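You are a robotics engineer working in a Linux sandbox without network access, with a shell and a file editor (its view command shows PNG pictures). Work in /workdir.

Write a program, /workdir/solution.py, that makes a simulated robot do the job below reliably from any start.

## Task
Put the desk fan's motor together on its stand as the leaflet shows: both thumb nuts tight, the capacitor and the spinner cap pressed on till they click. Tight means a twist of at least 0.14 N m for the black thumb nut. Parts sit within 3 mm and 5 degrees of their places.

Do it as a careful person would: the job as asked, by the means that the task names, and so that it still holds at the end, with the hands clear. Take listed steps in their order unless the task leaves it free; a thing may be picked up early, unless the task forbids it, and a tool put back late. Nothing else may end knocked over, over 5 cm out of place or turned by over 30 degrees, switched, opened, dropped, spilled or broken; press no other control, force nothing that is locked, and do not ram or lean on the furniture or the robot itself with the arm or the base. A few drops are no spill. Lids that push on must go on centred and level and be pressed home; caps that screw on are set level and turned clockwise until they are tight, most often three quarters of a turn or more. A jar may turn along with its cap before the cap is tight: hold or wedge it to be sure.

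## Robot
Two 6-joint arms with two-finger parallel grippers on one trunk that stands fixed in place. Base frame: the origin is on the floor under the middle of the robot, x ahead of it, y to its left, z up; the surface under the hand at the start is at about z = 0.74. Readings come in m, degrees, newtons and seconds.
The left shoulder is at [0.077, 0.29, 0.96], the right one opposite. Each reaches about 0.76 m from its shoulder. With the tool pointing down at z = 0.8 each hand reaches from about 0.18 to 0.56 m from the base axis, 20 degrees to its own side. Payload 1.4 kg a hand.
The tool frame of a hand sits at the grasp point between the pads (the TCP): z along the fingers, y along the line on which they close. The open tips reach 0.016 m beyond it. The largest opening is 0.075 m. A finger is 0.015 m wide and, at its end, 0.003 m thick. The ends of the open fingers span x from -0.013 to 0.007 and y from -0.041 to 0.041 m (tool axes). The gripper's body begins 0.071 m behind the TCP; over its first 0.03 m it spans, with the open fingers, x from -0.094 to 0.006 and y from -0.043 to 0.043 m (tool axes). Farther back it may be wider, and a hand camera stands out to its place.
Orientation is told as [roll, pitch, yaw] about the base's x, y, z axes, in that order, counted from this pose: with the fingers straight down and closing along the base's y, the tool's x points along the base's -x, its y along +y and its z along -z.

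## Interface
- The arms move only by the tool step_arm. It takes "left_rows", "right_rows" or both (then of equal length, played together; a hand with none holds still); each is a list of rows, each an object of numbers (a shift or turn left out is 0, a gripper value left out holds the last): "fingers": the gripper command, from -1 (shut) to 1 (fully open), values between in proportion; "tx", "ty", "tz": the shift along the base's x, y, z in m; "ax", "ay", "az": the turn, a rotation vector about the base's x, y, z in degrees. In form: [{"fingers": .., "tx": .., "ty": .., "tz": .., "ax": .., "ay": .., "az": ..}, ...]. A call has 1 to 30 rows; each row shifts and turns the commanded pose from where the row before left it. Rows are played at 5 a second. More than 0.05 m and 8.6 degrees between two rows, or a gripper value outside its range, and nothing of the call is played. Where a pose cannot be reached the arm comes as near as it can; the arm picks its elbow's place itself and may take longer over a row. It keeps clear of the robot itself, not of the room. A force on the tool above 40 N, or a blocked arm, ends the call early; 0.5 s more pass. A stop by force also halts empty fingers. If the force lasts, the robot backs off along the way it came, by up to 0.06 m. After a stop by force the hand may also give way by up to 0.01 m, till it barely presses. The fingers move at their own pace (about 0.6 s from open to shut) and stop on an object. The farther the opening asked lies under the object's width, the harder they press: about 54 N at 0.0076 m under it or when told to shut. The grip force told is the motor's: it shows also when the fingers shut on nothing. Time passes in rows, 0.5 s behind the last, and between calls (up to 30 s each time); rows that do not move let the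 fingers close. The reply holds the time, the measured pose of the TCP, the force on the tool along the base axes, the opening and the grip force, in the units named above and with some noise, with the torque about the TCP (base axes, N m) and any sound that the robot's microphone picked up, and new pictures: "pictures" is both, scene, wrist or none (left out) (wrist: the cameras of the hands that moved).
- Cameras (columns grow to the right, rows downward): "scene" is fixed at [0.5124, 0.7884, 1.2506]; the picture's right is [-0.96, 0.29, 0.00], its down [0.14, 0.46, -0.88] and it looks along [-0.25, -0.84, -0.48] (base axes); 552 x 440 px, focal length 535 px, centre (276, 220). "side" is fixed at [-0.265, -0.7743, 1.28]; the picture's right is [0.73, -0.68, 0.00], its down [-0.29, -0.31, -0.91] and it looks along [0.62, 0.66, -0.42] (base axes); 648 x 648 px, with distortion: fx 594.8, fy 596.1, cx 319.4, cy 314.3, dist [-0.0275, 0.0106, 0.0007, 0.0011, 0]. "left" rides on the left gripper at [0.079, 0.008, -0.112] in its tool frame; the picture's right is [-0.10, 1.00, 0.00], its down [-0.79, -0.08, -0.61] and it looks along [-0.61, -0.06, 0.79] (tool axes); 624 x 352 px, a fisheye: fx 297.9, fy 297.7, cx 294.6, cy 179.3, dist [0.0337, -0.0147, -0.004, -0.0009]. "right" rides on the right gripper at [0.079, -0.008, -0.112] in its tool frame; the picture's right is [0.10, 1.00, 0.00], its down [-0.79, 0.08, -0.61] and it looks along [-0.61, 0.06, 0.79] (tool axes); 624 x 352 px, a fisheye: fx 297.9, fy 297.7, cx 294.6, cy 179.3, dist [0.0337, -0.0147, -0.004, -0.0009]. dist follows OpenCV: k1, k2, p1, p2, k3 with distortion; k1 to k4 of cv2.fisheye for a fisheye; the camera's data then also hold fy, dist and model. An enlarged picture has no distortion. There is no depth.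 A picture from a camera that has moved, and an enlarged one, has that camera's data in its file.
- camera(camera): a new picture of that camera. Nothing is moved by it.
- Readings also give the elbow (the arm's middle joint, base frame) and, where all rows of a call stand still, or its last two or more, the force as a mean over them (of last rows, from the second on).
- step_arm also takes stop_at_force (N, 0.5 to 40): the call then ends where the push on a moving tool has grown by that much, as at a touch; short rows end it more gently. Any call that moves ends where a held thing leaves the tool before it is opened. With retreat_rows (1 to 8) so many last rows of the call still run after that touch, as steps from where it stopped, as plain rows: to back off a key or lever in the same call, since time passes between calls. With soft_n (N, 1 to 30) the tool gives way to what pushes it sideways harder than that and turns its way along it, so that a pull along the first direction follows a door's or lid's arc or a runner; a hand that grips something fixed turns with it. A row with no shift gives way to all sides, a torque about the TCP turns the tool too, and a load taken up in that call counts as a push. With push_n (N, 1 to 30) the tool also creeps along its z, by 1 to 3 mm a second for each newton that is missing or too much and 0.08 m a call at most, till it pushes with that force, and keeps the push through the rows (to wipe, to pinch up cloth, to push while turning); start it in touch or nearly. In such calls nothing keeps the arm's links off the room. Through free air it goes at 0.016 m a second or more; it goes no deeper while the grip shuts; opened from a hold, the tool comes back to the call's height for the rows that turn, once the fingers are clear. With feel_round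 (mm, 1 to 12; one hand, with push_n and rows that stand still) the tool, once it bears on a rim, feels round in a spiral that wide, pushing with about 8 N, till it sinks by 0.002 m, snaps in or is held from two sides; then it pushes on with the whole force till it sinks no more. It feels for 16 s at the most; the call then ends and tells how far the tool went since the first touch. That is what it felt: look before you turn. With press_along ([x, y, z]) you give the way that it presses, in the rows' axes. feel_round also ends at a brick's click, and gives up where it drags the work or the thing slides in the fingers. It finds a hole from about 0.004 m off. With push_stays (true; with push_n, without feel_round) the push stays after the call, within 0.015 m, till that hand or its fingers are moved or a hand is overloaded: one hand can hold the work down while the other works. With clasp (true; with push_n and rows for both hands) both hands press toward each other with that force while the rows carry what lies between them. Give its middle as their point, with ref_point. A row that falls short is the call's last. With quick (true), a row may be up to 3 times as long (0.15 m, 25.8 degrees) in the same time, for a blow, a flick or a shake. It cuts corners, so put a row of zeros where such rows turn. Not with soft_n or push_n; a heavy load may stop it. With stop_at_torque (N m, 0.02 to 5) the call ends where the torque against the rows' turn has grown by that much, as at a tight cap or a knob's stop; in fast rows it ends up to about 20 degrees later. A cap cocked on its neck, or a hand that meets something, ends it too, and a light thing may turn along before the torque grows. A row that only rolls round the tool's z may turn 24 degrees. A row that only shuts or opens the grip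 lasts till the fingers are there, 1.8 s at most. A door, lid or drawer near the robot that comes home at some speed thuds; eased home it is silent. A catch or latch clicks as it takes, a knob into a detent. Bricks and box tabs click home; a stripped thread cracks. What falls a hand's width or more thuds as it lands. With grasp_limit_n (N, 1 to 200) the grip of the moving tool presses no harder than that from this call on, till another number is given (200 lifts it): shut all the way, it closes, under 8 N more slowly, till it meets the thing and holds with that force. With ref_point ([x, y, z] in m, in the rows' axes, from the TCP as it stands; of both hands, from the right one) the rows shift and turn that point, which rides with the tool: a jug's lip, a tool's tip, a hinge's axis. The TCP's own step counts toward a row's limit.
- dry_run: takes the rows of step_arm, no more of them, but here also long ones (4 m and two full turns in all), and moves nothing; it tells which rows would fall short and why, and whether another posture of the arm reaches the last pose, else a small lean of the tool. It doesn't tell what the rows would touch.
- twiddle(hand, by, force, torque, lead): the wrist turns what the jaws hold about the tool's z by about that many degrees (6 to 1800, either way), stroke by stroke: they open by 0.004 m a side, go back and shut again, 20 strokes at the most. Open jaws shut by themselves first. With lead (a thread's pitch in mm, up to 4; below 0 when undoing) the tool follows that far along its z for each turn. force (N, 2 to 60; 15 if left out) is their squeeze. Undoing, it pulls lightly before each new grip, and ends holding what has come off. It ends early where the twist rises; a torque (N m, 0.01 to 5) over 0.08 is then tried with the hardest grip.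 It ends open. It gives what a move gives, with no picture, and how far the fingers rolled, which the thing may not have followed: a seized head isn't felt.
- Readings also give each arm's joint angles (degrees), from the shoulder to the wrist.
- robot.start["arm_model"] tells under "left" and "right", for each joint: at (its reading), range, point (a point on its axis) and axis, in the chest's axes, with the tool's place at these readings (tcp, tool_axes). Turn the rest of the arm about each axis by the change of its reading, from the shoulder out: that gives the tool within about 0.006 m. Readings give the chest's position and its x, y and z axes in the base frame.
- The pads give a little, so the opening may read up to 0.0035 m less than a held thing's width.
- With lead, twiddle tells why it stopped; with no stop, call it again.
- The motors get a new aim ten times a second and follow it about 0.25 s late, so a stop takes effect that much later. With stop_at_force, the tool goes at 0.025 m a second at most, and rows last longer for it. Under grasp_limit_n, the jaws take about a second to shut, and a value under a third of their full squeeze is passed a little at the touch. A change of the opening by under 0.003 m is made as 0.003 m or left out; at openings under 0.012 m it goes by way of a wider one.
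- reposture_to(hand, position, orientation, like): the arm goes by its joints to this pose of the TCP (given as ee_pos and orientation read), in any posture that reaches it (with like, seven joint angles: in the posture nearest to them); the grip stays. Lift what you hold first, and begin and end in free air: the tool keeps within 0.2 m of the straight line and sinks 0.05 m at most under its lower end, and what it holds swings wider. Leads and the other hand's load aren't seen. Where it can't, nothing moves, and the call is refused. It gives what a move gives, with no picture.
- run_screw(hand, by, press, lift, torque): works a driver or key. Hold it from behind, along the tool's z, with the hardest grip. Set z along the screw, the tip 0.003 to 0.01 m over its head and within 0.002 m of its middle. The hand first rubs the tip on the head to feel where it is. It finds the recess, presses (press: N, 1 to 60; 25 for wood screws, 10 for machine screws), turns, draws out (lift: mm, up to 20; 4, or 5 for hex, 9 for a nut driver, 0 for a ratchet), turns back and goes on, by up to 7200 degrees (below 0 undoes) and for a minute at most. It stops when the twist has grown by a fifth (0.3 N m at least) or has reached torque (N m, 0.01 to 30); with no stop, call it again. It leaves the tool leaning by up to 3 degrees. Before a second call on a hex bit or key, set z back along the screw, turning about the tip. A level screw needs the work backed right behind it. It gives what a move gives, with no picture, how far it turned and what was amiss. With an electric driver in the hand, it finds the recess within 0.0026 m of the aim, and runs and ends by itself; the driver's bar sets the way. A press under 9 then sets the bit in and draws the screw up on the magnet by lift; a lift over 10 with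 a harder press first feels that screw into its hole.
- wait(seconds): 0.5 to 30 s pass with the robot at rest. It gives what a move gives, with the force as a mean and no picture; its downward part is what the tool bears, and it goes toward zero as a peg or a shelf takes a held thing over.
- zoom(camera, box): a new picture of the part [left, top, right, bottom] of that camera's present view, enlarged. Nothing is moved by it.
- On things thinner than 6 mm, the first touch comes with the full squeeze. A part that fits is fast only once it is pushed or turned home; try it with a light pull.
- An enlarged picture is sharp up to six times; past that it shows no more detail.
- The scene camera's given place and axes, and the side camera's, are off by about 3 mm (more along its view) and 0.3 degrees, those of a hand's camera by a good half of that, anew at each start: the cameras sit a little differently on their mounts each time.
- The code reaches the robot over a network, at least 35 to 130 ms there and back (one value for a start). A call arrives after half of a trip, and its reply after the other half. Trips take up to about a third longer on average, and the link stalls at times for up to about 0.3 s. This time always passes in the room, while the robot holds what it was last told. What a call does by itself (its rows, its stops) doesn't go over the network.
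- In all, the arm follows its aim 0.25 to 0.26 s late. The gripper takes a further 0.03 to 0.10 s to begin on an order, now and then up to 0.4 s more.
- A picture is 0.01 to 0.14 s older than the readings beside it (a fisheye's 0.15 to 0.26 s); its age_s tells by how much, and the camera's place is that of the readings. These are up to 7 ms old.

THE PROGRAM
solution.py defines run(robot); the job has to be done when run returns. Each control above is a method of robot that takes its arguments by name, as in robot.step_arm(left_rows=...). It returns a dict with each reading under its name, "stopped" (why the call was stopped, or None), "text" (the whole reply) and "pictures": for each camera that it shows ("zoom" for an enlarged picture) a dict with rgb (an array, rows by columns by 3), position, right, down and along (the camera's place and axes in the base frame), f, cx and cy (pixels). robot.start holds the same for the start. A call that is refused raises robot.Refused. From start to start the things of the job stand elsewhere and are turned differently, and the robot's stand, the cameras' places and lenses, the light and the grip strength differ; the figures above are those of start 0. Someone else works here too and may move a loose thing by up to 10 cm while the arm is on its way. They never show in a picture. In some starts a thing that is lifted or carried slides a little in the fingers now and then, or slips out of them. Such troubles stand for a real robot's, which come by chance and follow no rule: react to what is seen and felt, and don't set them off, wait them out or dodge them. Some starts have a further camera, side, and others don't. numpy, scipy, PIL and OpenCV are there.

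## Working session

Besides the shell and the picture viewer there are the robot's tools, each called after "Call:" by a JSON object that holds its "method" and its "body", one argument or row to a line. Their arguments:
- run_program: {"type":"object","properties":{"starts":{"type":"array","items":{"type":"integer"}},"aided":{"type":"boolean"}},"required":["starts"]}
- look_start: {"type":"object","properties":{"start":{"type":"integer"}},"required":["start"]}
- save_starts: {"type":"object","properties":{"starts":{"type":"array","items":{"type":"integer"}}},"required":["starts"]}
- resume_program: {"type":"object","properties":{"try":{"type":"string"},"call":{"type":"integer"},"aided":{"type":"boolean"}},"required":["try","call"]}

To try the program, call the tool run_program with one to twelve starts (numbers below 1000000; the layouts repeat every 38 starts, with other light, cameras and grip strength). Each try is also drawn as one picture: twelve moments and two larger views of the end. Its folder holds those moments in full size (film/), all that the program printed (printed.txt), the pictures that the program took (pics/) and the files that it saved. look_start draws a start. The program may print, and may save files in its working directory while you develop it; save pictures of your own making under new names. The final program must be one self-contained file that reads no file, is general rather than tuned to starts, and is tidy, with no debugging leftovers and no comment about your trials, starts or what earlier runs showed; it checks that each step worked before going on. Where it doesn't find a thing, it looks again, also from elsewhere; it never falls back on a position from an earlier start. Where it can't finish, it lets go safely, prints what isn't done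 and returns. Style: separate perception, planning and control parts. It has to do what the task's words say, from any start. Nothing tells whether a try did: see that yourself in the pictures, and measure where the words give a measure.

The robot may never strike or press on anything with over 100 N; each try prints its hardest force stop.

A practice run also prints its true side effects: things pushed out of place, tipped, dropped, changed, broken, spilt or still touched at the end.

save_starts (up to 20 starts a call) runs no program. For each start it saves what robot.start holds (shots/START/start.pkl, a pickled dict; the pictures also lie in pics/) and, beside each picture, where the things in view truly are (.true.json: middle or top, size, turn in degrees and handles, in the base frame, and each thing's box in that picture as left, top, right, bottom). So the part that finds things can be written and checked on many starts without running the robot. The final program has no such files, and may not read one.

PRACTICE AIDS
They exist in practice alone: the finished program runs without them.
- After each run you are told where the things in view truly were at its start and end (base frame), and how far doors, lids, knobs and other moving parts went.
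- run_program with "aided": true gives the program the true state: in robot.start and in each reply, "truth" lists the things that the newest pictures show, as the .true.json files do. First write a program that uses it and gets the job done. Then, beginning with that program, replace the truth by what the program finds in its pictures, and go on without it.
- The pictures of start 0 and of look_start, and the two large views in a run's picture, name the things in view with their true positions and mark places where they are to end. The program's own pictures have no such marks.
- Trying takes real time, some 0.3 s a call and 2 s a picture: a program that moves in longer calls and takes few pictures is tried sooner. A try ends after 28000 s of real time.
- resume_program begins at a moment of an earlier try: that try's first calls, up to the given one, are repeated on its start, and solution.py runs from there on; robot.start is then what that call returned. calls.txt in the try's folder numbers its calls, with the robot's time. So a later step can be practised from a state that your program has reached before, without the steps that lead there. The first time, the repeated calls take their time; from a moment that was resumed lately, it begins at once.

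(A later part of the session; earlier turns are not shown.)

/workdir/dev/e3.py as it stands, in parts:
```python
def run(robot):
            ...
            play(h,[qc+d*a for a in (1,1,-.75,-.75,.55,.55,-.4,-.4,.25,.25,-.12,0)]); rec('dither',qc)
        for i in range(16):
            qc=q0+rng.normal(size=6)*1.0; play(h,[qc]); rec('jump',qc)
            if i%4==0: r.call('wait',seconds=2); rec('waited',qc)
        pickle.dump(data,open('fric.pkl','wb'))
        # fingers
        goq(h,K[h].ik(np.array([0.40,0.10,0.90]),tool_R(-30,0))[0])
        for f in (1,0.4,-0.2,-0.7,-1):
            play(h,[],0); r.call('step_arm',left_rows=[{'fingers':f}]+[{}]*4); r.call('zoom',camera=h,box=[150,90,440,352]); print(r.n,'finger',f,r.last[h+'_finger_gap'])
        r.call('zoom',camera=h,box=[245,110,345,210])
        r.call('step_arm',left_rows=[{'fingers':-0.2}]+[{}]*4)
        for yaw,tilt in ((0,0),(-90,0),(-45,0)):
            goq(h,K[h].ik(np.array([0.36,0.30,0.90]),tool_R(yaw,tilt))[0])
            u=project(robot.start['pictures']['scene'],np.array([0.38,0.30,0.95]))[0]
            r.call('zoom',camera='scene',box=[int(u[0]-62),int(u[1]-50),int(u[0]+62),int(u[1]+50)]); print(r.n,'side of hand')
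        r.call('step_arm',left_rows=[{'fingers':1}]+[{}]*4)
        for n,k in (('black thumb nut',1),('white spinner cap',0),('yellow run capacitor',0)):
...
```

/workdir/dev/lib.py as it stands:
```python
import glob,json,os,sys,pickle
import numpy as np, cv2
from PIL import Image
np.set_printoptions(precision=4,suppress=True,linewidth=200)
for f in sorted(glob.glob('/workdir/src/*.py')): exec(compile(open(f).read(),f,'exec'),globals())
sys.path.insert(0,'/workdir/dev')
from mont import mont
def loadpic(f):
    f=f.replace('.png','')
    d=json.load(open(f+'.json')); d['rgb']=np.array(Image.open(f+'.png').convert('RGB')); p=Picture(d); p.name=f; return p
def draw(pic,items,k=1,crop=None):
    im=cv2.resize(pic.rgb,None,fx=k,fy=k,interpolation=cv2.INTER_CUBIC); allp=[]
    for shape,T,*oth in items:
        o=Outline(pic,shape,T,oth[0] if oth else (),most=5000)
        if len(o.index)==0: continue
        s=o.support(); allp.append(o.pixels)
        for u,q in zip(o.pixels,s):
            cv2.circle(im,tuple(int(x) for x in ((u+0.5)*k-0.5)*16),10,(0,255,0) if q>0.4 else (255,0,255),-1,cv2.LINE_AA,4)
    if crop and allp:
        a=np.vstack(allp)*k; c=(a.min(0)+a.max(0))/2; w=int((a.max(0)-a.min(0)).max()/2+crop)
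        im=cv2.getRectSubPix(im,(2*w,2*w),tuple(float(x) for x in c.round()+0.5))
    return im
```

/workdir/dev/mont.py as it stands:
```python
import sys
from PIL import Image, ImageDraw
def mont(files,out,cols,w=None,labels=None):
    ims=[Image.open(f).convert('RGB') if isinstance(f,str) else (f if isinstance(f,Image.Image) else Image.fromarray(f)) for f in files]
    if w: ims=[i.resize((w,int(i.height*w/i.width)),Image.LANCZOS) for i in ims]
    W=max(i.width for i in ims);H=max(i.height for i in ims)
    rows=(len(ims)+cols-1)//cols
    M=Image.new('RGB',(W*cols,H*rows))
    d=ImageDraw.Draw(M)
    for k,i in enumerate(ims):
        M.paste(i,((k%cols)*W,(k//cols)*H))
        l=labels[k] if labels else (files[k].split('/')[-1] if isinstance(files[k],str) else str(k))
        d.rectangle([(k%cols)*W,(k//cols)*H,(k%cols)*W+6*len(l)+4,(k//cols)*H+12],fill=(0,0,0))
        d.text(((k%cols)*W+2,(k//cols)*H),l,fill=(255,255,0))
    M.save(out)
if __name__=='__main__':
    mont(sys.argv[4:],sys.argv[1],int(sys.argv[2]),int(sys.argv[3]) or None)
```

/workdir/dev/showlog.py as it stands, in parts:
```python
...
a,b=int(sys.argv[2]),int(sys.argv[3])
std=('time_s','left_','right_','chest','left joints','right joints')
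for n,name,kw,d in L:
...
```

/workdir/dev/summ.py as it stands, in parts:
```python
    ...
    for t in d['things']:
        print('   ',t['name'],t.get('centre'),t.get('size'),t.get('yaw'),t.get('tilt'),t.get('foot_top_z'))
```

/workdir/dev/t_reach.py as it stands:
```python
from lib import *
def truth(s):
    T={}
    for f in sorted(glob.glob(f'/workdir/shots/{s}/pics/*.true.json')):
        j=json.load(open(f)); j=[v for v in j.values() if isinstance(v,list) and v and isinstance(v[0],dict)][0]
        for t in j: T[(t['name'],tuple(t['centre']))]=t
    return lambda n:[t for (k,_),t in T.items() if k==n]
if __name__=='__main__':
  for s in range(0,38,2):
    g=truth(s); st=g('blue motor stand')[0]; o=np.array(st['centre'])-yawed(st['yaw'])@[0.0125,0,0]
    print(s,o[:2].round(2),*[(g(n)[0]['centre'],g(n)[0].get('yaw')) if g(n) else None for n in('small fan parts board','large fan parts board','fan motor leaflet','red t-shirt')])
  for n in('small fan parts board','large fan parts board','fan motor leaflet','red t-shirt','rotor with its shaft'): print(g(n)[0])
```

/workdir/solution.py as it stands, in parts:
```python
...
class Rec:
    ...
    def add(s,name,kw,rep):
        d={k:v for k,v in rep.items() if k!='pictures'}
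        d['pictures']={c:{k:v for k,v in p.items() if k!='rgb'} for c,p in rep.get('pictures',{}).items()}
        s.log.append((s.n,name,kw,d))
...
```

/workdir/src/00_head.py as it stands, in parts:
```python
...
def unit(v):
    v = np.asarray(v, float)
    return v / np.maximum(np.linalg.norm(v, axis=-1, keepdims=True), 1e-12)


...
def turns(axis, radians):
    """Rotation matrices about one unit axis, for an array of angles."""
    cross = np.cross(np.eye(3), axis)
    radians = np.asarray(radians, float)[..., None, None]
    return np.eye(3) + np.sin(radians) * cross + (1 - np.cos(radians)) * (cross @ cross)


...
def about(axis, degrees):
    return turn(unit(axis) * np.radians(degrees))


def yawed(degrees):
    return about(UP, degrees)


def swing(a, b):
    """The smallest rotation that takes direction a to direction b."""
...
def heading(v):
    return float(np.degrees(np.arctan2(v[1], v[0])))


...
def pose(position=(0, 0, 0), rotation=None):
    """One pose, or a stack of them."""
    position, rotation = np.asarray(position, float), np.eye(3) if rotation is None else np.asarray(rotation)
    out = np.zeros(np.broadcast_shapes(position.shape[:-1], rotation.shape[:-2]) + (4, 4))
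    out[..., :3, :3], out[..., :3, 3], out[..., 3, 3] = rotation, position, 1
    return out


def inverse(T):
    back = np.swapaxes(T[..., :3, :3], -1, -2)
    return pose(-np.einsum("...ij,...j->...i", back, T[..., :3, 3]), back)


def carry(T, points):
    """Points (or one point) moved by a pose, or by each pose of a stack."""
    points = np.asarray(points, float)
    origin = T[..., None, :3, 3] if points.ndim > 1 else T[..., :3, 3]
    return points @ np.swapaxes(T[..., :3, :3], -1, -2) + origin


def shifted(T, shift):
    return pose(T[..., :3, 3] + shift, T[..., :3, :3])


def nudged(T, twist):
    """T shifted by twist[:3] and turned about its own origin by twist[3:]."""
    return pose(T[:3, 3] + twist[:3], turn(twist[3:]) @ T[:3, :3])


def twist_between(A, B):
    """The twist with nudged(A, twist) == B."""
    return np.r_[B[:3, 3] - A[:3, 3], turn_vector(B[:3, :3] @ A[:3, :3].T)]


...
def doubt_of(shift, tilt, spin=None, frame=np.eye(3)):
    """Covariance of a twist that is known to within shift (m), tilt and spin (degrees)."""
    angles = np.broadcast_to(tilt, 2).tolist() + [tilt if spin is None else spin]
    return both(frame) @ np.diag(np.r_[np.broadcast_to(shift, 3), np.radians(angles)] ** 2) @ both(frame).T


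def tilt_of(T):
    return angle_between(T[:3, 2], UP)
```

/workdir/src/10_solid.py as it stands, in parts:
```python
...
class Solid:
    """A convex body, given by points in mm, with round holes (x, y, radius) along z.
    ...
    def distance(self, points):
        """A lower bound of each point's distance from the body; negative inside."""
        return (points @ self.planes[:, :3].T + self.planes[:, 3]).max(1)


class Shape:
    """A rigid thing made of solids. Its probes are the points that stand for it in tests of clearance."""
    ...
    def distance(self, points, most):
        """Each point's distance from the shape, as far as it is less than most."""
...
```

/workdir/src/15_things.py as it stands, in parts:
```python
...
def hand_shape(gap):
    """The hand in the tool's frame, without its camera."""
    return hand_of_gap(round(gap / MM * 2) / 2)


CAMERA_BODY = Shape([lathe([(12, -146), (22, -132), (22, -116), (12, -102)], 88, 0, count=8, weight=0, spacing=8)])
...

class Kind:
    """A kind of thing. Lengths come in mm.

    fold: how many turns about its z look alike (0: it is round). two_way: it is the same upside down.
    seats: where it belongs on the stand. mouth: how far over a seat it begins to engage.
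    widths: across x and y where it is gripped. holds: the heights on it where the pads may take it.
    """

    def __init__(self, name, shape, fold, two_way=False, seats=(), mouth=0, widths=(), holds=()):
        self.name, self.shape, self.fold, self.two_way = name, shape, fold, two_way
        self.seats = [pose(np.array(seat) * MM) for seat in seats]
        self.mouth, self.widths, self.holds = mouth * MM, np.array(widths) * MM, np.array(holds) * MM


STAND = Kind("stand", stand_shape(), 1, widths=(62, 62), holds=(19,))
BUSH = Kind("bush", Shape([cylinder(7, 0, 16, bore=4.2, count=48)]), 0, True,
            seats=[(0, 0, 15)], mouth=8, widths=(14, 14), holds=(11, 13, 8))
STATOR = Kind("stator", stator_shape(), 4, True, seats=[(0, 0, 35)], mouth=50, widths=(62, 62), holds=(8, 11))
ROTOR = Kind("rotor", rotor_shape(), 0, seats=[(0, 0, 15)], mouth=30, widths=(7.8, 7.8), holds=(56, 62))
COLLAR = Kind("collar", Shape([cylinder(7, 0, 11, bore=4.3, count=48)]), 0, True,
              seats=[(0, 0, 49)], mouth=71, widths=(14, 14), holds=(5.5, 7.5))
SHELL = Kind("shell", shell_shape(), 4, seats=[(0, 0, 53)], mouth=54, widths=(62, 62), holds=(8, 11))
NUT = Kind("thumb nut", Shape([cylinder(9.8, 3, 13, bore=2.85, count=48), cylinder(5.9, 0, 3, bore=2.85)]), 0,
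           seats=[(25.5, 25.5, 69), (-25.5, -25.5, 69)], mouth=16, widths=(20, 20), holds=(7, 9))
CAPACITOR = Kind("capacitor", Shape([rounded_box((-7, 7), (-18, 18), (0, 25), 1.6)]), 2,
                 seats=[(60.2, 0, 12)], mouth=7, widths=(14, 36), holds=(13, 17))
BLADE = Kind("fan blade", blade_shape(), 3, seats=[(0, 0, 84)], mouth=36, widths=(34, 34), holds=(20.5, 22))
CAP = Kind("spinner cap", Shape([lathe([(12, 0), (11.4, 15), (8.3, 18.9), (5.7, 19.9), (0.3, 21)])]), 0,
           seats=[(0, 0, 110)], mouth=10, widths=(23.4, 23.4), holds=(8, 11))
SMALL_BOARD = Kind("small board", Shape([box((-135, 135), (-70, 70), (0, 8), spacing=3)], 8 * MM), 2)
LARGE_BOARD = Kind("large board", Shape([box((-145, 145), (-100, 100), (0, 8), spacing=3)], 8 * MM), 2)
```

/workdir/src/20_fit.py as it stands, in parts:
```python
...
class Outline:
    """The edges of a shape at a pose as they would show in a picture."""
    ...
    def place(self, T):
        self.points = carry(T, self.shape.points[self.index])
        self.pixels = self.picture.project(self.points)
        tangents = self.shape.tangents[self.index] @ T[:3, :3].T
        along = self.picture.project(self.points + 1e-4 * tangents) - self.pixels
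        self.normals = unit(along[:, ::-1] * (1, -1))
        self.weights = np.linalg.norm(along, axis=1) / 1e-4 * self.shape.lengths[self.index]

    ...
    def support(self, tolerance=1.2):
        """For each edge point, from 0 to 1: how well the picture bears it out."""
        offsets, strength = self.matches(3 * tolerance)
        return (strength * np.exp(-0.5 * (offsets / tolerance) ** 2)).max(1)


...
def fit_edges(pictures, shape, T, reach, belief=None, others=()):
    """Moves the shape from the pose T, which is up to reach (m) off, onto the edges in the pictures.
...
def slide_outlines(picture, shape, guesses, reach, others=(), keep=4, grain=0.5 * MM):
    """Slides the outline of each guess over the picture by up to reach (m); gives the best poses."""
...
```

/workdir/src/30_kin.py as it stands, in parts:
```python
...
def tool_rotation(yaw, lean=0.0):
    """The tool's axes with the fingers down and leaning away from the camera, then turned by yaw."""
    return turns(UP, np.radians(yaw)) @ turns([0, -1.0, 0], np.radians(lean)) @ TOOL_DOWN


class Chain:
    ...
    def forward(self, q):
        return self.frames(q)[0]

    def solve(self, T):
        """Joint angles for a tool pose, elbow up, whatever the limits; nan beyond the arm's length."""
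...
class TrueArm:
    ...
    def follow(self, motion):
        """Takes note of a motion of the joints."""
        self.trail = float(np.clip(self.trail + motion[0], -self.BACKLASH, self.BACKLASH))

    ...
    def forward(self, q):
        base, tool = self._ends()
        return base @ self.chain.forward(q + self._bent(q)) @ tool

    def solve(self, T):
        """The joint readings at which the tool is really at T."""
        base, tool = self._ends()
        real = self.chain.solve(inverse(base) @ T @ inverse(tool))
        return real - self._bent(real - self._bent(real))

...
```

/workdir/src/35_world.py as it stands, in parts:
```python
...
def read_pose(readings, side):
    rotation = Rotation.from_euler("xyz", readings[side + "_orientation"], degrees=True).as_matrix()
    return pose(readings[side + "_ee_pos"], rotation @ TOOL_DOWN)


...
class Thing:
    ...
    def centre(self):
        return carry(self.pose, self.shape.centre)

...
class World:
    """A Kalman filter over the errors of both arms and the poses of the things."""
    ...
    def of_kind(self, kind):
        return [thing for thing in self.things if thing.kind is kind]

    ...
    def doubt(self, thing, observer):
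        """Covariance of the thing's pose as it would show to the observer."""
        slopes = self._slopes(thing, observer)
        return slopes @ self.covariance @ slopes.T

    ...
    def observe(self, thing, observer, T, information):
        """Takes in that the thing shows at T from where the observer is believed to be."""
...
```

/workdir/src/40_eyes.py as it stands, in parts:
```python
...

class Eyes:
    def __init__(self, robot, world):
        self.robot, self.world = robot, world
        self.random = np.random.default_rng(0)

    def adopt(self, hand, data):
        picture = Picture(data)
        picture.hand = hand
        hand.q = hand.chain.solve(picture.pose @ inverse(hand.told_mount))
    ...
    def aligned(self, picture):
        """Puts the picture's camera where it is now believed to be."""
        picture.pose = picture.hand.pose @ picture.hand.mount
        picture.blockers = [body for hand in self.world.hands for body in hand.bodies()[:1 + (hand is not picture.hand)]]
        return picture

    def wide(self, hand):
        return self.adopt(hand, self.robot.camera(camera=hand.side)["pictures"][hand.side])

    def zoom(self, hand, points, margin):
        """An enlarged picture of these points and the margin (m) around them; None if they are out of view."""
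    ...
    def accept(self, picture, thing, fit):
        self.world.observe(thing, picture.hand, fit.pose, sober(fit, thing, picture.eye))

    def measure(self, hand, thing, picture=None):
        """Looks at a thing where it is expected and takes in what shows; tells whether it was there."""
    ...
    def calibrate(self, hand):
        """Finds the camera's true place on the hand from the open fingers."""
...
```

```bash
cd /workdir && python3 - <<'E'
s=open('src/15_things.py').read()
a=s.index('class Kind:'); b=s.index('STAND = Kind')
s=s[:a]+'''class Kind:
    """A kind of thing. Lengths come in mm.

    fold: how many turns about its z look alike (0: it is round). two_way: it is the same upside down.
    seats: where it belongs on the stand. mouth: how far over a seat it begins to engage.
    widths: across x, y and, if it may be taken by its ends, z. holds: the heights at which the pads may take it.
    """

    def __init__(self, name, shape, fold, two_way=False, seats=(), mouth=0, widths=(), holds=()):
        self.name, self.shape, self.fold, self.two_way = name, shape, fold, two_way
        self.seats = [pose(np.array(seat) * MM) for seat in seats]
        self.mouth, self.widths, self.holds = mouth * MM, np.array(widths) * MM, np.array(holds) * MM
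        self.flip = pose(2 * shape.centre * UP, about((0, 1, 0), 180))
        self.alike = pose(rotation=turns(UP, np.linspace(0, 2 * np.pi, fold or 36, endpoint=False)))
        if two_way:
            self.alike = np.concatenate([self.alike, self.alike @ self.flip])
        self.tumbles = len(widths) == 3


'''+s[b:]
s=s.replace('mouth=8, widths=(14, 14), holds=(11, 13, 8)','mouth=8, widths=(14, 14, 16), holds=(13, 11, 8)')
s=s.replace('mouth=71, widths=(14, 14), holds=(5.5, 7.5)','mouth=71, widths=(14, 14, 11), holds=(5.5, 7.5)')
s=s.replace('mouth=16, widths=(20, 20), holds=(7, 9)','mouth=16, widths=(20, 20, 13), holds=(8, 10)')
s=s.replace('widths=(14, 36), holds=(13, 17)','widths=(14, 36, 25), holds=(16, 12.5)')
s=s.replace('widths=(23.4, 23.4), holds=(8, 11)','widths=(23.4, 23.4, 21), holds=(8, 11)')
open('src/15_things.py','w').write(s)
E
cat > src/50_plan.py <<'E'
# ======================================================================================
# Planning
# ======================================================================================

PAD_SPOTS = ((1, 10, 0.0), (1, 7, 0.1), (1, 12.5, 0.4), (3.7, 13, 1.2), (-2.5, 13, 1.2))
WIDEST = 0.075
APPROACH = 30 * MM
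TRAVEL_MARGIN = 20 * MM


def gaps(poses, bodies, obstacles, most):
    """For each tool pose: how far, up to most, the bodies on the tool are from the table and the obstacles."""
    least = np.full(len(poses), most)
    for shape, local in bodies:
        T = poses @ local
        corners = carry(T, shape.hull)
        low, high = corners.min(1), corners.max(1)
        least = np.minimum(least, low[:, 2] - TABLE)
        for other, U, other_low, other_high in obstacles:
            near = np.flatnonzero(np.all((low < other_high + most) & (high > other_low - most), axis=1))
            relative = inverse(U) @ T[near]
            for solid, probes, X in ((other, shape.probes, relative), (shape, other.probes, inverse(relative))):
                if len(near):
                    distances = solid.distance(carry(X, probes).reshape(-1, 3), most)
                    least[near] = np.minimum(least[near], distances.reshape(len(near), -1).min(1))
    return least


def boxed(bodies):
    """Obstacles, each with the box around it."""
    return [(shape, T, carry(T, shape.hull).min(0), carry(T, shape.hull).max(0)) for shape, T in bodies]


def bare_hand(gap):
    return [(hand_shape(gap), np.eye(4)), (CAMERA_BODY, np.eye(4))]


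def backed_off(T, distance):
    return shifted(T, -distance * T[..., :3, 2])


def raised(T, heights):
    return shifted(T, np.multiply.outer(heights, UP))


def steepness(T):
    """Degrees between the fingers and straight down."""
    return np.degrees(np.arccos(np.clip(-T[..., 2, 2], -1, 1)))


@functools.lru_cache(maxsize=None)
def grasps_of(kind):
    """The tool's poses in a thing's frame that grip it, with their widths and how poor they are."""
    leans = np.arange(-180, 180, 5)
    ways = [(tool_rotation(a, leans), kind.widths[int(a % 180 == 0)], kind.holds, 0.0)
            for a in range(0, 360, 90 if kind.fold else 15)]
    if kind.tumbles:
        ways += [(about((1, 0, 0), a) @ tool_rotation(0, leans), kind.widths[2], kind.shape.centre[2:], 2.0)
                 for a in (90, -90)]
    holds, widths, costs = [], [], []
    for rotations, width, heights, way_cost in ways:
        for (rank, height), (x, z, spot_cost) in itertools.product(enumerate(heights), PAD_SPOTS):
            holds.append(pose(height * UP - rotations @ np.array([x, 0, z]) * MM, rotations))
            widths.append(np.full(len(leans), width))
            costs.append(np.full(len(leans), way_cost + spot_cost + 0.3 * rank))
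    holds, widths, costs = np.concatenate(holds), np.concatenate(widths), np.concatenate(costs)
    if kind.two_way:
        return np.concatenate([holds, kind.flip @ holds]), np.tile(widths, 2), np.tile(costs, 2)
    return holds, widths, costs


def levelled(thing):
    """The thing's pose; if it is round, spun so that its y is level."""
    T = thing.pose
    if thing.kind.fold:
        return T
    return pose(T[:3, 3], swing(UP, T[:3, 2]) @ yawed(heading(T[:3, 2])))


class Reach:
    """A pose of the tool, with the opening that the fingers have there when they don't grip."""

    def __init__(self, T, width, opening, cost):
        self.pose, self.width, self.opening, self.cost = T, width, opening, cost


class Planner:
    def __init__(self, world):
        self.world = world
        self.random = np.random.default_rng(0)

    def obstacles(self, *left_out):
        held = [hand.load for hand in self.world.hands]
        return boxed(self.world.bodies(*left_out, *held) + self.world.fixtures)

    def strain(self, hand, poses):
        """The cost of tool poses for the arm: infinite out of reach."""
        q = hand.model.solve(poses)
        slack = hand.chain.slack(q)
        with np.errstate(invalid="ignore"):
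            cost = (np.maximum(12 - slack, 0) / 5) ** 2 + (q[..., 5] / 2.5) ** 2
        return np.where(slack > 2.5, cost, np.inf)

    # ---- paths

    def _lifted(self, hand, q, height):
        """A posture with the tool turned as at q but at this height, as little nearer to the base as need be."""
        T = hand.model.forward(q)
        inward = unit((hand.base - T[:3, 3]) * (1, 1, 0))
        options = hand.model.solve(shifted(T, max(height - T[2, 3], 0) * UP + np.outer(np.arange(0, 0.2, 0.01), inward)))
        options = options[hand.chain.slack(options) > 3]
        return options[0] if len(options) else q

    def _detours(self, hand, start, goal):
        yield []
        for height in (0.83, 0.87, 0.91, 0.95):
            first, last = self._lifted(hand, start, height), self._lifted(hand, goal, height)
            yield [first, last]
            yield [first, np.r_[last[:5], first[5]], last]
            yield [first, np.r_[first[:5], last[5]], last]
        for _ in range(40):
            height = self.random.uniform(0.85, 0.97)
            first, last = self._lifted(hand, start, height), self._lifted(hand, goal, height)
            between = (first + last) / 2 + self.random.normal(size=6) * np.radians([10, 15, 15, 20, 10, 40])
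            if hand.chain.slack(between) > 3:
                yield [first, between, last]

    def route(self, hand, goal, gap):
        """Postures that lead clear of everything to the goal, and the room at each; None if there are none."""
        bodies = bare_hand(gap) + ([(hand.load.shape, hand.load.local)] if hand.load else [])
        obstacles = self.obstacles() + boxed([b for other in self.world.hands if other is not hand for b in other.bodies()])
        best, best_spare = None, -0.4 * TRAVEL_MARGIN
        for vias in self._detours(hand, hand.q, goal):
            stops = [hand.q] + vias + [goal]
            legs = [np.linspace(a, b, 2 + int(np.abs(b - a).max() / np.radians(2.5)))[1:] for a, b in zip(stops, stops[1:])]
            path = np.vstack([hand.q] + legs)
            poses = hand.model.forward(path)
            room = gaps(poses, bodies, obstacles, 1.5 * TRAVEL_MARGIN)
            tips = carry(poses, [(0, 0, 0), (0.05, 0, 0)])
            way = np.r_[0, np.cumsum(np.linalg.norm(np.diff(tips, axis=0), axis=2).max(1))]
            ends = np.minimum(room[[0, -1]], 0.6 * room[[0, -1]])
            needed = np.minimum(np.minimum(ends[0] + 0.15 * way, ends[1] + 0.15 * (way[-1] - way)), TRAVEL_MARGIN)
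            spare = (room - needed).min()
            if spare >= -1e-6:
                return path, room
            if spare > best_spare and np.all(room > 0.5 * needed):
                best, best_spare = (path, room), spare
        return best

    # ---- grasps

    def picks(self, hand, thing, onward, wanted=6):
        """The best way to take the thing. onward(hold, width) is the cost of going on with it, or None."""
        T = levelled(thing)
        holds, widths, costs = grasps_of(thing.kind)
        poses = T @ holds
        usable = np.flatnonzero((steepness(poses) < 56) & (np.abs(poses[:, 2, 1]) < 0.4))
        holds, widths, poses = holds[usable], widths[usable], poses[usable]
        costs = costs[usable] + (steepness(poses) / 25) ** 2 + (poses[:, 2, 1] / 0.2) ** 2
        costs += np.maximum(self.strain(hand, poses), 0.5 * self.strain(hand, backed_off(poses, APPROACH)))
        obstacles, itself = self.obstacles(thing), boxed([(thing.shape, thing.pose)])
        known, best, tried = {}, None, 0
        for k in np.argsort(costs)[:np.isfinite(costs).sum()]:
            if best and (costs[k] > best.cost or tried >= wanted):
                break
            if carry(poses[k], hand_shape(widths[k]).hull)[:, 2].min() < TABLE + 1.5 * MM:
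                continue
            load = inverse(holds[k])
            key = (load[:3, 0 if thing.kind.fold else 2:] * (1000, 1000, 1e4, 1e4)[0 if thing.kind.fold else 2:]).round()
            key = tuple(key.ravel() + 0.0)
            if key in known and known[key] is None:
                continue
            for extra in (12 * MM, 7 * MM):
                opening = min(widths[k] + extra, WIDEST)
                way = backed_off(poses[k], np.array([[0], [0.3], [1]]) * APPROACH)
                room = gaps(way[:1], bare_hand(opening), obstacles, 6 * MM).min()
                if room > 1.5 * MM:
                    break
            if room < 1.5 * MM:
                continue
            if key not in known:
                known[key] = onward(load, widths[k])
            if known[key] is None:
                continue
            room = min(room, gaps(way, bare_hand(opening), obstacles + itself, 6 * MM).min())
            if room < 1.5 * MM:
                continue
            tried += 1
            cost = costs[k] + known[key].cost + 3 * (1 - room / (6 * MM)) ** 2 + (extra < 12 * MM)
            if best is None or cost < best.cost:
                best = Reach(poses[k], widths[k], opening, cost)
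        return best

    def _best_release(self, hand, poses, costs, heights, width, obstacles, load=()):
        """Of these tool poses, reached from above over these heights, the best to let go at."""
        costs = costs + (steepness(poses) / 25) ** 2
        costs = costs + np.max([self.strain(hand, raised(poses, height)) for height in heights], axis=0)
        opening, best = min(width + 6 * MM, WIDEST), None
        for k in np.argsort(costs)[:min(np.isfinite(costs).sum(), 40)]:
            if best and costs[k] > best.cost:
                break
            room = gaps(poses[k:k + 1], bare_hand(opening), obstacles, 6 * MM).min()
            if room > 1.2 * MM:
                room = min(room, gaps(raised(poses[k], heights), bare_hand(opening), obstacles, 6 * MM).min())
                room = min(room, gaps(raised(poses[k], heights[1:]), load, obstacles, 6 * MM).min())
            cost = costs[k] + 3 * (1 - room / (6 * MM)) ** 2
            if room > 1.2 * MM and (best is None or cost < best.cost):
                best = Reach(poses[k], width, opening, cost)
        return best

    def seating(self, hand, thing, seat, load, width, steepest=40, short=0.0):
        """The best tool pose that puts a thing, held at load in the tool's frame, on its seat."""
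        poses = self.world.stand.pose @ seat @ thing.kind.alike @ inverse(load)
        poses = poses[steepness(poses) < steepest]
        heights = np.linspace(short, thing.kind.mouth + 12 * MM, 4)
        if len(poses) == 0:
            return None
        best = self._best_release(hand, raised(poses, short), np.zeros(len(poses)), heights - short, width,
                                  self.obstacles(thing))
        return best and Reach(raised(best.pose, -short), width, best.opening, best.cost)
E
cat > src/60_arm.py <<'E'
# ======================================================================================
# Control
# ======================================================================================

STICKING = np.radians([0.2, 0.62, 0.42, 0.23, 0.39, 0.3])
HAIR = np.radians(0.03)
LONGEST_ROW, WIDEST_TURN = 0.045, np.radians(7.8)


class Blocked(Exception):
    """An arm could not go where it was sent."""


class Arm:
    """Moves one arm. Its joints stick, so the aim is kept ahead of each joint by what it sticks."""

    def __init__(self, robot, hand, planner):
        self.robot, self.hand, self.planner = robot, hand, planner
        self.aim = hand.q.copy()
        self.sticking = np.array([STICKING, STICKING])
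        self.force = np.zeros(3)
        self.reply = None

    def take(self, reply, passed=()):
        """Takes in the readings of a reply; passed are the postures on the way there."""
        hand = self.hand
        q = hand.chain.solve(read_pose(reply, hand.side))
        for motion in np.diff([hand.q, *passed, q], axis=0):
            hand.model.follow(motion)
        hand.q, hand.gap = q, reply[hand.side + "_finger_gap"]
        self.force, self.reply = np.array(reply[hand.side + "_force"]), reply
        return reply

    def _rows(self, aims):
        poses = self.hand.chain.forward(np.vstack([self.aim, *aims]))
        rows = []
        for twist in map(twist_between, poses, poses[1:]):
            count = 1 + int(max(np.linalg.norm(twist[:3]) / 0.049, np.linalg.norm(twist[3:]) / np.radians(8.5)))
            values = np.r_[twist[:3], np.degrees(twist[3:])] / count
            rows += [dict(zip(("tx", "ty", "tz", "ax", "ay", "az"), values.tolist())) for _ in range(count)]
        return rows

    def step(self, rows, passed=(), **options):
        return self.take(self.robot.step_arm(**{self.hand.side + "_rows": rows}, **options), passed)

    def _leading(self, postures):
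        """The aims that bring the joints to these postures one after the other."""
        model, at, way = self.hand.model, self.hand.q, np.zeros(6)
        aims = []
        for q in postures:
            moves = np.abs(q - at) > HAIR
            way, at = np.where(moves, np.sign(q - at), way), np.where(moves, q, at)
            aim = q + way * np.where(way > 0, *self.sticking)
            aim[0] += abs(way[0]) * (way[0] * model.BACKLASH - model.trail)
            aims.append(aim)
        return aims, way

    def play(self, postures, opening=None, **options):
        """Goes through the postures, one a row. Tells whether it came to the end."""
        aims, way = self._leading(postures)
        rows = self._rows(aims) + [{}]
        if opening is not None:
            rows[0]["fingers"] = 2 * opening / WIDEST - 1
        for first in range(0, len(rows), 30):
            passed = postures[first:first + 30][:-2] if len(postures) > 4 else ()
            reply = self.step(rows[first:first + 30], passed, **options)
            if reply["stopped"] or "out of reach" in reply["text"]:
                self.aim = self.hand.q.copy()
                return False
        self.aim, self.way = aims[-1], way
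        return True

    def line(self, T, step=10 * MM):
        """The postures along the straight line to a pose of the tool."""
        start = self.hand.pose
        twist = twist_between(start, T)
        count = 1 + int(max(np.linalg.norm(twist[:3]) / step, np.linalg.norm(twist[3:]) / np.radians(4)))
        postures = self.hand.model.solve(np.array([nudged(start, twist * k / count) for k in range(1, count + 1)]))
        if np.any(self.hand.chain.slack(postures) < 0):
            raise Blocked("out of reach")
        return postures

    def glide(self, T, step=10 * MM, **options):
        return self.play(self.line(T, step), **options)

    def learn(self):
        """After a slow move through free air: how far each joint has stayed behind its aim."""
        behind = np.clip((self.aim - self.hand.q) * self.way, 0.3 * STICKING, 1.8 * STICKING)
        for sticking, sign in zip(self.sticking, (1, -1)):
            sticking += np.where(self.way == sign, 0.6 * (behind - sticking), 0)

    def settle(self, T, tolerance=0.5 * MM, point=(0, 0, 0.01), tries=4):
        """Corrects until the point (in the tool's frame) is where the pose T would have it."""
        for _ in range(tries):
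            if np.linalg.norm(carry(self.hand.pose, point) - carry(T, point)) < tolerance:
                break
            if not self.glide(T):
                raise Blocked("stopped")
            self.learn()

    def travel(self, T, opening=None):
        """Goes to a pose of the tool on a way that is clear of everything."""
        hand = self.hand
        goal = hand.model.solve(T)
        route = hand.chain.slack(goal) > 0 and self.planner.route(hand, goal, max(hand.gap, opening or 0))
        if not route:
            raise Blocked("no clear way")
        path, room = route
        poses = hand.chain.forward(path)
        twists = np.array(list(map(twist_between, poses, poses[1:])))
        pace = np.clip(0.2 + room[1:] / (1.5 * TRAVEL_MARGIN), 0.25, 1)
        rows = np.maximum(np.linalg.norm(twists[:, :3], axis=1) / LONGEST_ROW,
                          np.linalg.norm(twists[:, 3:], axis=1) / WIDEST_TURN) / pace
        clock = np.r_[0, np.cumsum(rows + 1e-6)]
        ticks = np.linspace(0, max(clock[-1] - 0.3, 0), 1 + int(np.ceil(clock[-1])))[1:].tolist() + [clock[-1]]
        if not self.play(np.array([np.interp(ticks, clock, joint) for joint in path.T]).T, opening):
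            raise Blocked("stopped")

    def open(self, opening):
        self.step([{"fingers": 2 * opening / WIDEST - 1}])

    def shut(self, newtons):
        self.step([{"fingers": -1.0}], grasp_limit_n=newtons)
E
cat >> src/40_eyes.py <<'E'

    def identify(self, picture, thing, centre, reach):
        """Fits of a thing that lies any way up with its middle near centre, the best first."""
        self.aligned(picture)
        shape, others = thing.shape, self.world.bodies(thing)
        guesses = [pose(centre - rotation @ shape.centre, rotation) for rotation in attitudes(thing.kind)]
        starts = slide_outlines(picture, shape, guesses, reach, others, 8, max(0.5 * MM, shape.radius / 60))
        firmness = np.linalg.inv(doubt_of(5 * MM, 12, 20))
        fits = [fit_edges([picture], shape, T, max(2.5 * MM, shape.radius / 10), (T, firmness), others) for T in starts]
        return sorted(fits, key=lambda fit: -fit.score)
E
python3 - <<'E'
s=open('/workdir/src/40_eyes.py').read()
s=s.replace('''class Eyes:''','''def attitudes(kind):
    """Rotations that stand for all the ways in which a loose thing may lie."""
    def tilted(degrees, count):
        return [yawed(a) @ about((0, 1, 0), degrees) for a in np.linspace(0, 360, count, endpoint=False)]

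    if kind.fold == 0:
        ways = tilted(0, 1) + tilted(25, 8) + tilted(65, 12) + tilted(90, 24)[:12 if kind.two_way else 24]
        return ways if kind.two_way else ways + tilted(115, 12) + tilted(155, 8) + tilted(180, 1)
    if kind.tumbles:
        faces = [about((0, 1, 0), a) for a in (0, 25, -25, 65, 90, 115)] + [about((1, 0, 0), 90)]
        faces += [about((1, 0, 0), a) @ face for a in (15, -15) for face in (faces[0], faces[4])]
        return [yawed(a) @ face for a in range(0, 180, 15) for face in faces]
    leans = [np.eye(3)] + [about(yawed(a)[0], 11) for a in range(0, 360, 72) if kind.seats]
    return [lean @ yawed(a) for a in np.arange(0, 360 / kind.fold, 10) for lean in leans]


class Eyes:''')
open('/workdir/src/40_eyes.py','w').write(s)
E
cat > dev/t_plan.py <<'E'
from lib import *
from t_reach import truth
import time
NAMES={STAND:'blue motor stand',SMALL_BOARD:'small fan parts board',LARGE_BOARD:'large fan parts board',BUSH:'bronze bush',STATOR:'wound stator',ROTOR:'rotor with its shaft',COLLAR:'red fibre collar',SHELL:'front motor shell',NUT:'black thumb nut',CAPACITOR:'yellow run capacitor',BLADE:'teal fan blade',CAP:'white spinner cap'}
def setup(s):
    st=pickle.load(open(f'/workdir/shots/{s}/start.pkl','rb')); w=World(st); g=truth(s)
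    for kind,n in NAMES.items():
        for th,t in zip(w.of_kind(kind),g(n)):
            R=yawed(t.get('yaw',0)+(90 if 'board' in n else 0)); c=np.array(t['centre'])
            T=pose(c-R@kind.shape.centre,R)
            if 'board' in n or kind is STAND: T[2,3]=TABLE
            w.place(th,ROOM,T,doubt_of(.001,1))
    return w
if __name__=='__main__':
    print({k.name:len(k.shape.probes) for k in NAMES},len(hand_shape(.02).probes),len(hand_shape(.02).hull),{k.name:len(k.shape.hull) for k in NAMES})
    w=setup(0); P=Planner(w)
    for th in w.parts:
        h=w.hands[th.centre[1]<0]; t=time.time(); seat=th.kind.seats[0]
        r=P.picks(h,th,lambda load,width:P.seating(h,th,seat,load,width))
        print(th.kind.name,round(time.time()-t,2),r and (round(r.cost,2),steepness(r.pose).round(),r.opening,(inverse(r.pose)@th.pose)[:3,3]*1000))
        if r:
            t=time.time(); ro=P.route(h,h.model.solve(backed_off(r.pose,APPROACH)),r.opening); print('   route',ro and (len(ro[0]),ro[1].min()),round(time.time()-t,2))
E
cd /workdir && OMP_NUM_THREADS=1 python3 dev/t_plan.py
```

```text
{'stand': 1768, 'small board': 208, 'large board': 240, 'bush': 112, 'stator': 876, 'rotor': 472, 'collar': 96, 'shell': 716, 'thumb nut': 144, 'capacitor': 92, 'fan blade': 579, 'spinner cap': 249} 914 22 {'stand': 139, 'small board': 8, 'large board': 8, 'bush': 96, 'stator': 120, 'rotor': 240, 'collar': 96, 'shell': 136, 'thumb nut': 132, 'capacitor': 72, 'fan blade': 114, 'spinner cap': 180}Traceback (most recent call last):
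  File "/workdir/dev/t_plan.py", line 18, in <module>
    h=w.hands[th.centre[1]<0]; t=time.time(); seat=th.kind.seats[0]
      ~~~~~~~^^^^^^^^^^^^^^^^
TypeError: list indices must be integers or slices, not numpy.bool
```

```bash
cd /workdir && sed -i 's/w.hands\[th.centre\[1\]<0\]/w.hands[int(th.centre[1]<0)]/' dev/t_plan.py && OMP_NUM_THREADS=1 python3 dev/t_plan.py | tail -n +2
```

```text
bush 8.53 (np.float64(2.17), np.float64(0.0), np.float64(0.026000000000000002), array([ 1. ,  0. , 25.5]))
   route (15, np.float64(0.023500006809472243)) 0.1
stator 0.53 (np.float64(0.14), np.float64(5.0), np.float64(0.074), array([ 0.3028,  0.    , 17.9696]))
   route (19, np.float64(0.010521917634304441)) 0.02
rotor 0.62 (np.float64(0.12), np.float64(5.0), np.float64(0.019799999999999998), array([ 5.8807, -0.    , 65.7869]))
   route (50, np.float64(0.007587583726502393)) 1.88
collar 0.88 (np.float64(1.96), np.float64(0.0), np.float64(0.026000000000000002), array([ 1. ,  0. , 17.5]))
   route (18, np.float64(0.02049999709225113)) 0.07
shell 1.59 (np.float64(3.01), np.float64(20.0), np.float64(0.074), array([-2.7622, -0.    , 22.8366]))
   route (22, np.float64(0.017123660235032444)) 0.02
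thumb nut 0.52 (np.float64(1.46), np.float64(5.0), np.float64(0.032), array([ 1.6972,  0.    , 17.9696]))
   route (19, np.float64(0.01687609752411299)) 0.02
thumb nut 0.48 (np.float64(1.52), np.float64(0.0), np.float64(0.032), array([ 1.,  0., 18.]))
   route (18, np.float64(0.019000009800295377)) 0.03
capacitor 0.58 (np.float64(0.62), np.float64(5.0), np.float64(0.026000000000000002), array([-0.3945,  0.    , 25.9391]))
   route (17, np.float64(0.015436094422691456)) 0.02
fan blade 2.79 (np.float64(1.92), np.float64(5.0), np.float64(0.046), array([ 2.7867,  0.    , 32.922 ]))
   route (18, np.float64(0.02023874405791494)) 0.02
spinner cap 1.74 (np.float64(0.47), np.float64(0.0), np.float64(0.0354), array([ 1.,  0., 18.]))
   route (33, np.float64(0.012791488883460572)) 0.04
```

```bash
cd /workdir && cat > src/70_job.py <<'E'
# ======================================================================================
# The job
# ======================================================================================

class Setback(Exception):
    """A step has not worked out and has to be begun anew."""


class Job:
    def __init__(self, robot):
        self.robot = robot
        self.world = World(robot.start)
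        self.eyes = Eyes(robot, self.world)
        self.planner = Planner(self.world)
        self.arms = [Arm(robot, hand, self.planner) for hand in self.world.hands]
        self.parked = set()

    def use(self, arm):
        """Gets the other arm out of the way."""
        self.parked.discard(arm)
        for other in set(self.arms) - self.parked - {arm}:
            side = np.sign(other.hand.base[1])
            other.travel(pose((0.27, 0.44 * side, 0.97), tool_rotation(20 * side)))
            self.parked.add(other)

    def rest_flat(self, thing):
        """Takes in that a thing stands flat on the table or a board, if it looks so."""
        T = thing.pose
        levels = [level for level in (TABLE, BOARD_TOP) if abs(T[2, 3] - level) < 2.5 * MM]
        if levels and tilt_of(T) < 2.5:
            flat = pose((*T[:2, 3], levels[0]), swing(T[:3, 2], UP) @ T[:3, :3])
            self.world.observe(thing, ROOM, flat, np.linalg.inv(doubt_of((1, 1, 0.3 * MM), 0.2, 1000)))

    def take(self, arm, thing, onward, newtons):
        hand = arm.hand
        for _ in range(3):
            grasp = self.planner.picks(hand, thing, onward)
            if grasp is None:
                raise Setback("no grasp")
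            hold = inverse(thing.pose) @ grasp.pose
            arm.travel(backed_off(grasp.pose, APPROACH), grasp.opening)
            if not self.eyes.measure(hand, thing):
                raise Setback("not there")
            self.rest_flat(thing)
            change = twist_between(grasp.pose, thing.pose @ hold)
            if np.linalg.norm(change[:3]) < 4 * MM and np.linalg.norm(change[3:]) < np.radians(3):
                break
        T = thing.pose @ hold
        arm.glide(backed_off(T, 0.6 * APPROACH))
        arm.glide(T, 6 * MM)
        arm.settle(T, 0.8 * MM)
        arm.shut(newtons)
        if not grasp.width - 5 * MM < hand.gap < grasp.width + 2 * MM:
            raise Setback("missed")
        T, pad = thing.pose, carry(hand.pose, (0, 0, 10 * MM))
        across = hand.pose[:3, 1]
        T = pose(pad, swing(T[:3, :3] @ hold[:3, 1], across)) @ pose(-pad) @ T
        T = shifted(T, across * ((pad - carry(T, thing.shape.centre * UP)) @ across))
        self.world.place(thing, hand, T, doubt_of((1.2 * MM, 0.5 * MM, 1.0 * MM), (1.5, 3), 1.5, hand.pose[:3, :3]))
        hand.load = thing
        return grasp

    def let_go(self, arm, parent, opening):
        hand, thing = arm.hand, arm.hand.load
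        T = thing.pose
        arm.open(opening)
        hand.load = None
        self.world.place(thing, parent, T, doubt_of(1.0 * MM, 1.5))
E
cat > dev/harness.py <<'E'


# ---------------- development harness ----------------
import os, pickle, time, traceback, sys
np.set_printoptions(precision=2, suppress=True, linewidth=220)
SC = np.r_[[1000] * 3, [57.3] * 3]
NAMES = {STAND: 'blue motor stand', SMALL_BOARD: 'small fan parts board', LARGE_BOARD: 'large fan parts board', BUSH: 'bronze bush', STATOR: 'wound stator', ROTOR: 'rotor with its shaft', COLLAR: 'red fibre collar', SHELL: 'front motor shell', NUT: 'black thumb nut', CAPACITOR: 'yellow run capacitor', BLADE: 'teal fan blade', CAP: 'white spinner cap'}
class Dev:
    n = 0; pics = 0; log = None; t0 = time.time(); truth = []; sim = 0
def say(*a):
    if Dev.log is None: Dev.log = open('dev.txt', 'w')
    print('[%d %.0f]' % (Dev.n, Dev.sim), *a, file=Dev.log, flush=True)
class Logged:
    def __init__(s, robot): s._r = robot; s.start = robot.start; s.Refused = robot.Refused; Dev.truth = robot.start.get('truth', [])
    def __getattr__(s, name):
        def call(**kw):
            Dev.n += 1
            rep = getattr(s._r, name)(**kw)
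            if rep.get('truth'): Dev.truth = rep['truth']
            if 'time_s' in rep:
                Dev.sim = rep['time_s']
                h = 'left' if 'left_rows' in kw or kw.get('hand') == 'left' else 'right'
                std = ('time_s', 'left_', 'right_', 'chest', 'left joints', 'right joints', 'truth')
                ex = [l[:260] for l in rep['text'].split('\n') if l and not l.startswith(std)]
                rows = kw.get(h + '_rows', [])
                say('  ', name[:4], h[0], len(rows), {k: v for k, v in kw.items() if 'rows' not in k} or '', np.round(np.array(rep[h + '_ee_pos']) * 1000, 1), 'F', rep[h + '_force'], 'M', rep[h + '_moment'], 'g %.1f' % (rep[h + '_finger_gap'] * 1000), rep['stopped'] or '', ex or '')
            return rep
        return call
def overlay(pic, shape, T, others, name, k=1):
    im = pic.rgb.copy(); o = Outline(pic, shape, T, others, most=1500)
    if len(o.index):
        for u, q in zip(o.pixels, o.support()):
            cv2.circle(im, tuple(int(x) for x in u * 16), 9, (0, 255, 0) if q > 0.4 else (255, 0, 255), -1, cv2.LINE_AA, 4)
    Dev.pics += 1; os.makedirs('ov', exist_ok=True)
    cv2.putText(im, '%d %s' % (Dev.n, name), (4, 18), 0, 0.6, (255, 255, 0), 2)
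    cv2.imwrite('ov/%03d_%03d.jpg' % (Dev.n, Dev.pics), im[..., ::-1])
_match = Eyes.match
def match(self, picture, thing):
    t = time.process_time(); fit = _match(self, picture, thing)
    say('match', thing.kind.name, 'score %.2f share %.2f' % (fit.score, fit.share), 'inn', twist_between(thing.pose, fit.pose) * SC, 'sd', np.sqrt(np.diag(self.world.doubt(thing, picture.hand))) * SC, 't %.1f' % (time.process_time() - t))
    overlay(picture, thing.shape, fit.pose, self.world.bodies(thing), '%s %.2f' % (thing.kind.name, fit.score))
    return fit
Eyes.match = match
_identify = Eyes.identify
def identify(self, picture, thing, *a, **k):
    t = time.process_time(); fits = _identify(self, picture, thing, *a, **k)
    say('identify', thing.kind.name, [('%.2f' % f.score, round(tilt_of(f.pose))) for f in fits], 't %.1f' % (time.process_time() - t))
    if fits: overlay(picture, thing.shape, fits[0].pose, self.world.bodies(thing), 'id %s %.2f' % (thing.kind.name, fits[0].score))
    return fits
Eyes.identify = identify
_glide = Arm.glide
def glide(self, T, *a, **k):
    e0 = twist_between(self.hand.pose, T); q0 = self.hand.q; ok = _glide(self, T, *a, **k)
    say('     glide', e0[:3] * 1000, '->', twist_between(T, self.hand.pose) * SC, 'dq', np.degrees(self.hand.q - q0), 'lag', np.degrees(self.aim - self.hand.q))
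    return ok
Arm.glide = glide
def truths(kind): return [t for t in Dev.truth if t['name'] == NAMES[kind]]
def tell_truth(*kinds):
    for kind in kinds:
        for t in truths(kind): say('TRUE', kind.name, t['centre'], 'yaw', t.get('yaw'), 'tilt', t.get('tilt'), t['foot_top_z'])
def snapshot(job, name):
    w = job.world; items = [ROOM] + w.hands + w.things
    d = dict(n=Dev.n, P=w.covariance, parked=[a in job.parked for a in job.arms], fixtures=[(s.corners, T) for s, T in w.fixtures[1:]], extra=getattr(job, 'extra', None),
             start={k: v for k, v in Dev.start.items()},
             hands=[dict(errors=h.model.errors, trail=h.model.trail, mount=h.mount, q=h.q, gap=h.gap, qs=h.q_when_seen, load=h.load and items.index(h.load), aim=a.aim, sticking=a.sticking) for h, a in zip(w.hands, job.arms)],
             things=[(items.index(t.parent), t.local) for t in w.things])
    pickle.dump(d, open('ck_%s.pkl' % name, 'wb')); say('CHECKPOINT', name, 'call', Dev.n)
def begin(robot, ck=None):
    robot = Logged(robot)
    if ck is None:
        Dev.start = robot.start; return Job(robot)
    d = pickle.load(open(ck, 'rb')); Dev.start = robot.start = d['start']; Dev.n = d['n']; job = Job(robot); w = job.world; items = [ROOM] + w.hands + w.things
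    w.covariance = d['P']; job.parked = {a for a, p in zip(job.arms, d['parked']) if p}; job.extra = d['extra']
    w.fixtures[1:] = [(Shape([Solid(c / MM, weight=0, spacing=10)], 10 * MM), T) for c, T in d['fixtures']]
    for h, a, x in zip(w.hands, job.arms, d['hands']):
        h.model.errors, h.model.trail, h.mount, h.q, h.gap, h.q_when_seen, a.aim, a.sticking = x['errors'], x['trail'], x['mount'], x['q'], x['gap'], x['qs'], x['aim'], x['sticking']
        h.load = x['load'] and items[x['load']]
    for t, (p, local) in zip(w.things, d['things']): t.parent, t.local = items[p], local
    return job
def aided_survey(job):
    w, e = job.world, job.eyes
    for kind in NAMES:
        for th, t in zip(w.of_kind(kind), truths(kind)):
            R = yawed(t.get('yaw', 0) + (90 if 'board' in kind.name else 0)); T = pose(np.array(t['centre']) - R @ kind.shape.centre, R); flat = 'board' in kind.name or kind is STAND
            if flat: T[2, 3] = TABLE
            w.place(th, ROOM, T, doubt_of((.004, .004, .0001), .02, 2) if flat else doubt_of(.003, 8, 5))
    x = w.boards[0].pose[0, 3]
    w.fixtures.append((Shape([Solid([(x * 1000 + a, y, z) for a, z in ((165, 740), (165, 860), (330, 1020), (450, 1020), (450, 740)) for y in (-500, 500)], weight=0, spacing=10)], 10 * MM), np.eye(4)))
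    for arm in job.arms:
        h = arm.hand; old = h.mount; f = e.calibrate(h); say('mount', f.score, twist_between(old, h.mount) * SC)
    for arm in job.arms[::-1]:
        h = arm.hand; side = np.sign(h.base[1]); job.use(arm)
        for yaw, lean, at in ((-25, -5, (0.30, 0.12, 0.96)), (30, 5, (0.36, 0.2, 0.94))):
            arm.travel(pose((at[0] + (x - 0.36) / 2, at[1] * side, at[2]), tool_rotation(yaw * side, lean)))
            p = e.wide(h)
            for th in (w.stand, w.boards[int(side < 0)]): e.measure(h, th, p)
            e.measure(h, w.stand)
def aided_identify(job, arm, thing):
    h = arm.hand; c = thing.centre; out = unit((c - h.base) * (1, 1, 0)); job.use(arm)
    T = pose(c - 0.03 * out + UP * 0.11, tool_rotation(heading(out), 10))
    for back in np.arange(0, 0.2, 0.01):
        if np.isfinite(job.planner.strain(h, shifted(T, -back * out))): break
    arm.travel(shifted(T, -back * out))
    p = job.eyes.zoom(h, [c], thing.shape.radius + 8 * MM); f = job.eyes.identify(p, thing, c, 6 * MM)[0]
    job.world.place(thing, ROOM, f.pose, doubt_of(10 * MM, 20)); job.eyes.accept(p, thing, f); job.rest_flat(thing)
    say('identified', thing.kind.name, thing.centre * 1000, tilt_of(thing.pose)); tell_truth(thing.kind)
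def guarded(body):
    def run(robot):
        try: body(robot)
        except Exception: say(traceback.format_exc()); print(traceback.format_exc()[-900:])
        print('calls', Dev.n, 'sim', Dev.sim, 'real %.0f cpu %.0f' % (time.time() - Dev.t0, time.process_time()))
    return run
E
cat > dev/x1.py <<'E'
@guarded
def run(robot):
    job = begin(robot); w, e, P = job.world, job.eyes, job.planner; L, R = job.arms
    aided_survey(job); snapshot(job, 'survey')
    st = w.stand; job.use(L)
    grasp = job.take(L, st, lambda load, width: Reach(None, 0, 0, 0), 200)
    say('grasp', grasp.cost, steepness(grasp.pose)); L.step([{}, {}, {}])
    T0 = L.hand.pose
    for k in range(4):
        L.glide(raised(L.hand.pose, 4 * MM)); L.step([{}, {}, {}], pictures='scene' if k == 3 else 'none'); tell_truth(STAND)
    e.measure(L.hand, st); e.measure(L.hand, w.boards[0], e.wide(L.hand))
    say('stand at', st.pose[:3, 3], tilt_of(st.pose))
    goal = pose((0.345, 0.02, TABLE + 8 * MM), yawed(heading(st.pose[:3, 0]) + 45))
    L.glide(goal @ inverse(st.local)); L.settle(goal @ inverse(st.local))
    L.glide(raised(goal, -9 * MM) @ inverse(st.local), 2 * MM); L.step([{}, {}, {}])
    job.let_go(L, ROOM, grasp.opening); T = st.pose
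    w.place(st, ROOM, pose((*T[:2, 3], TABLE), yawed(heading(T[:3, 0]))), doubt_of((.003, .003, .0001), .02, 2))
    L.glide(raised(L.hand.pose, 40 * MM)); e.measure(L.hand, st)
    L.glide(raised(L.hand.pose, 60 * MM)); e.measure(L.hand, st); tell_truth(STAND); say(st.centre, heading(st.pose[:3, 0]))
    snapshot(job, 'moved')
    rng = np.random.default_rng(0)
    for k in range(10):
        T = shifted(L.hand.pose, rng.normal(size=3) * 2 * MM); say('target', k); L.settle(T, 0.2 * MM, tries=4)
E
cat > mk.sh <<'E'
#!/bin/bash
cd /workdir; rm -f solution.py
for f in src/*.py; do cat $f >> solution.py; printf '\n\n' >> solution.py; done
if [ -n "$1" ]; then cat dev/harness.py dev/$1.py >> solution.py; else truncate -s -2 solution.py; fi
python3 -m py_compile solution.py && rm -rf __pycache__ && wc -l solution.py
E
chmod +x mk.sh; ./mk.sh x1
```

```text
1593 solution.py
```

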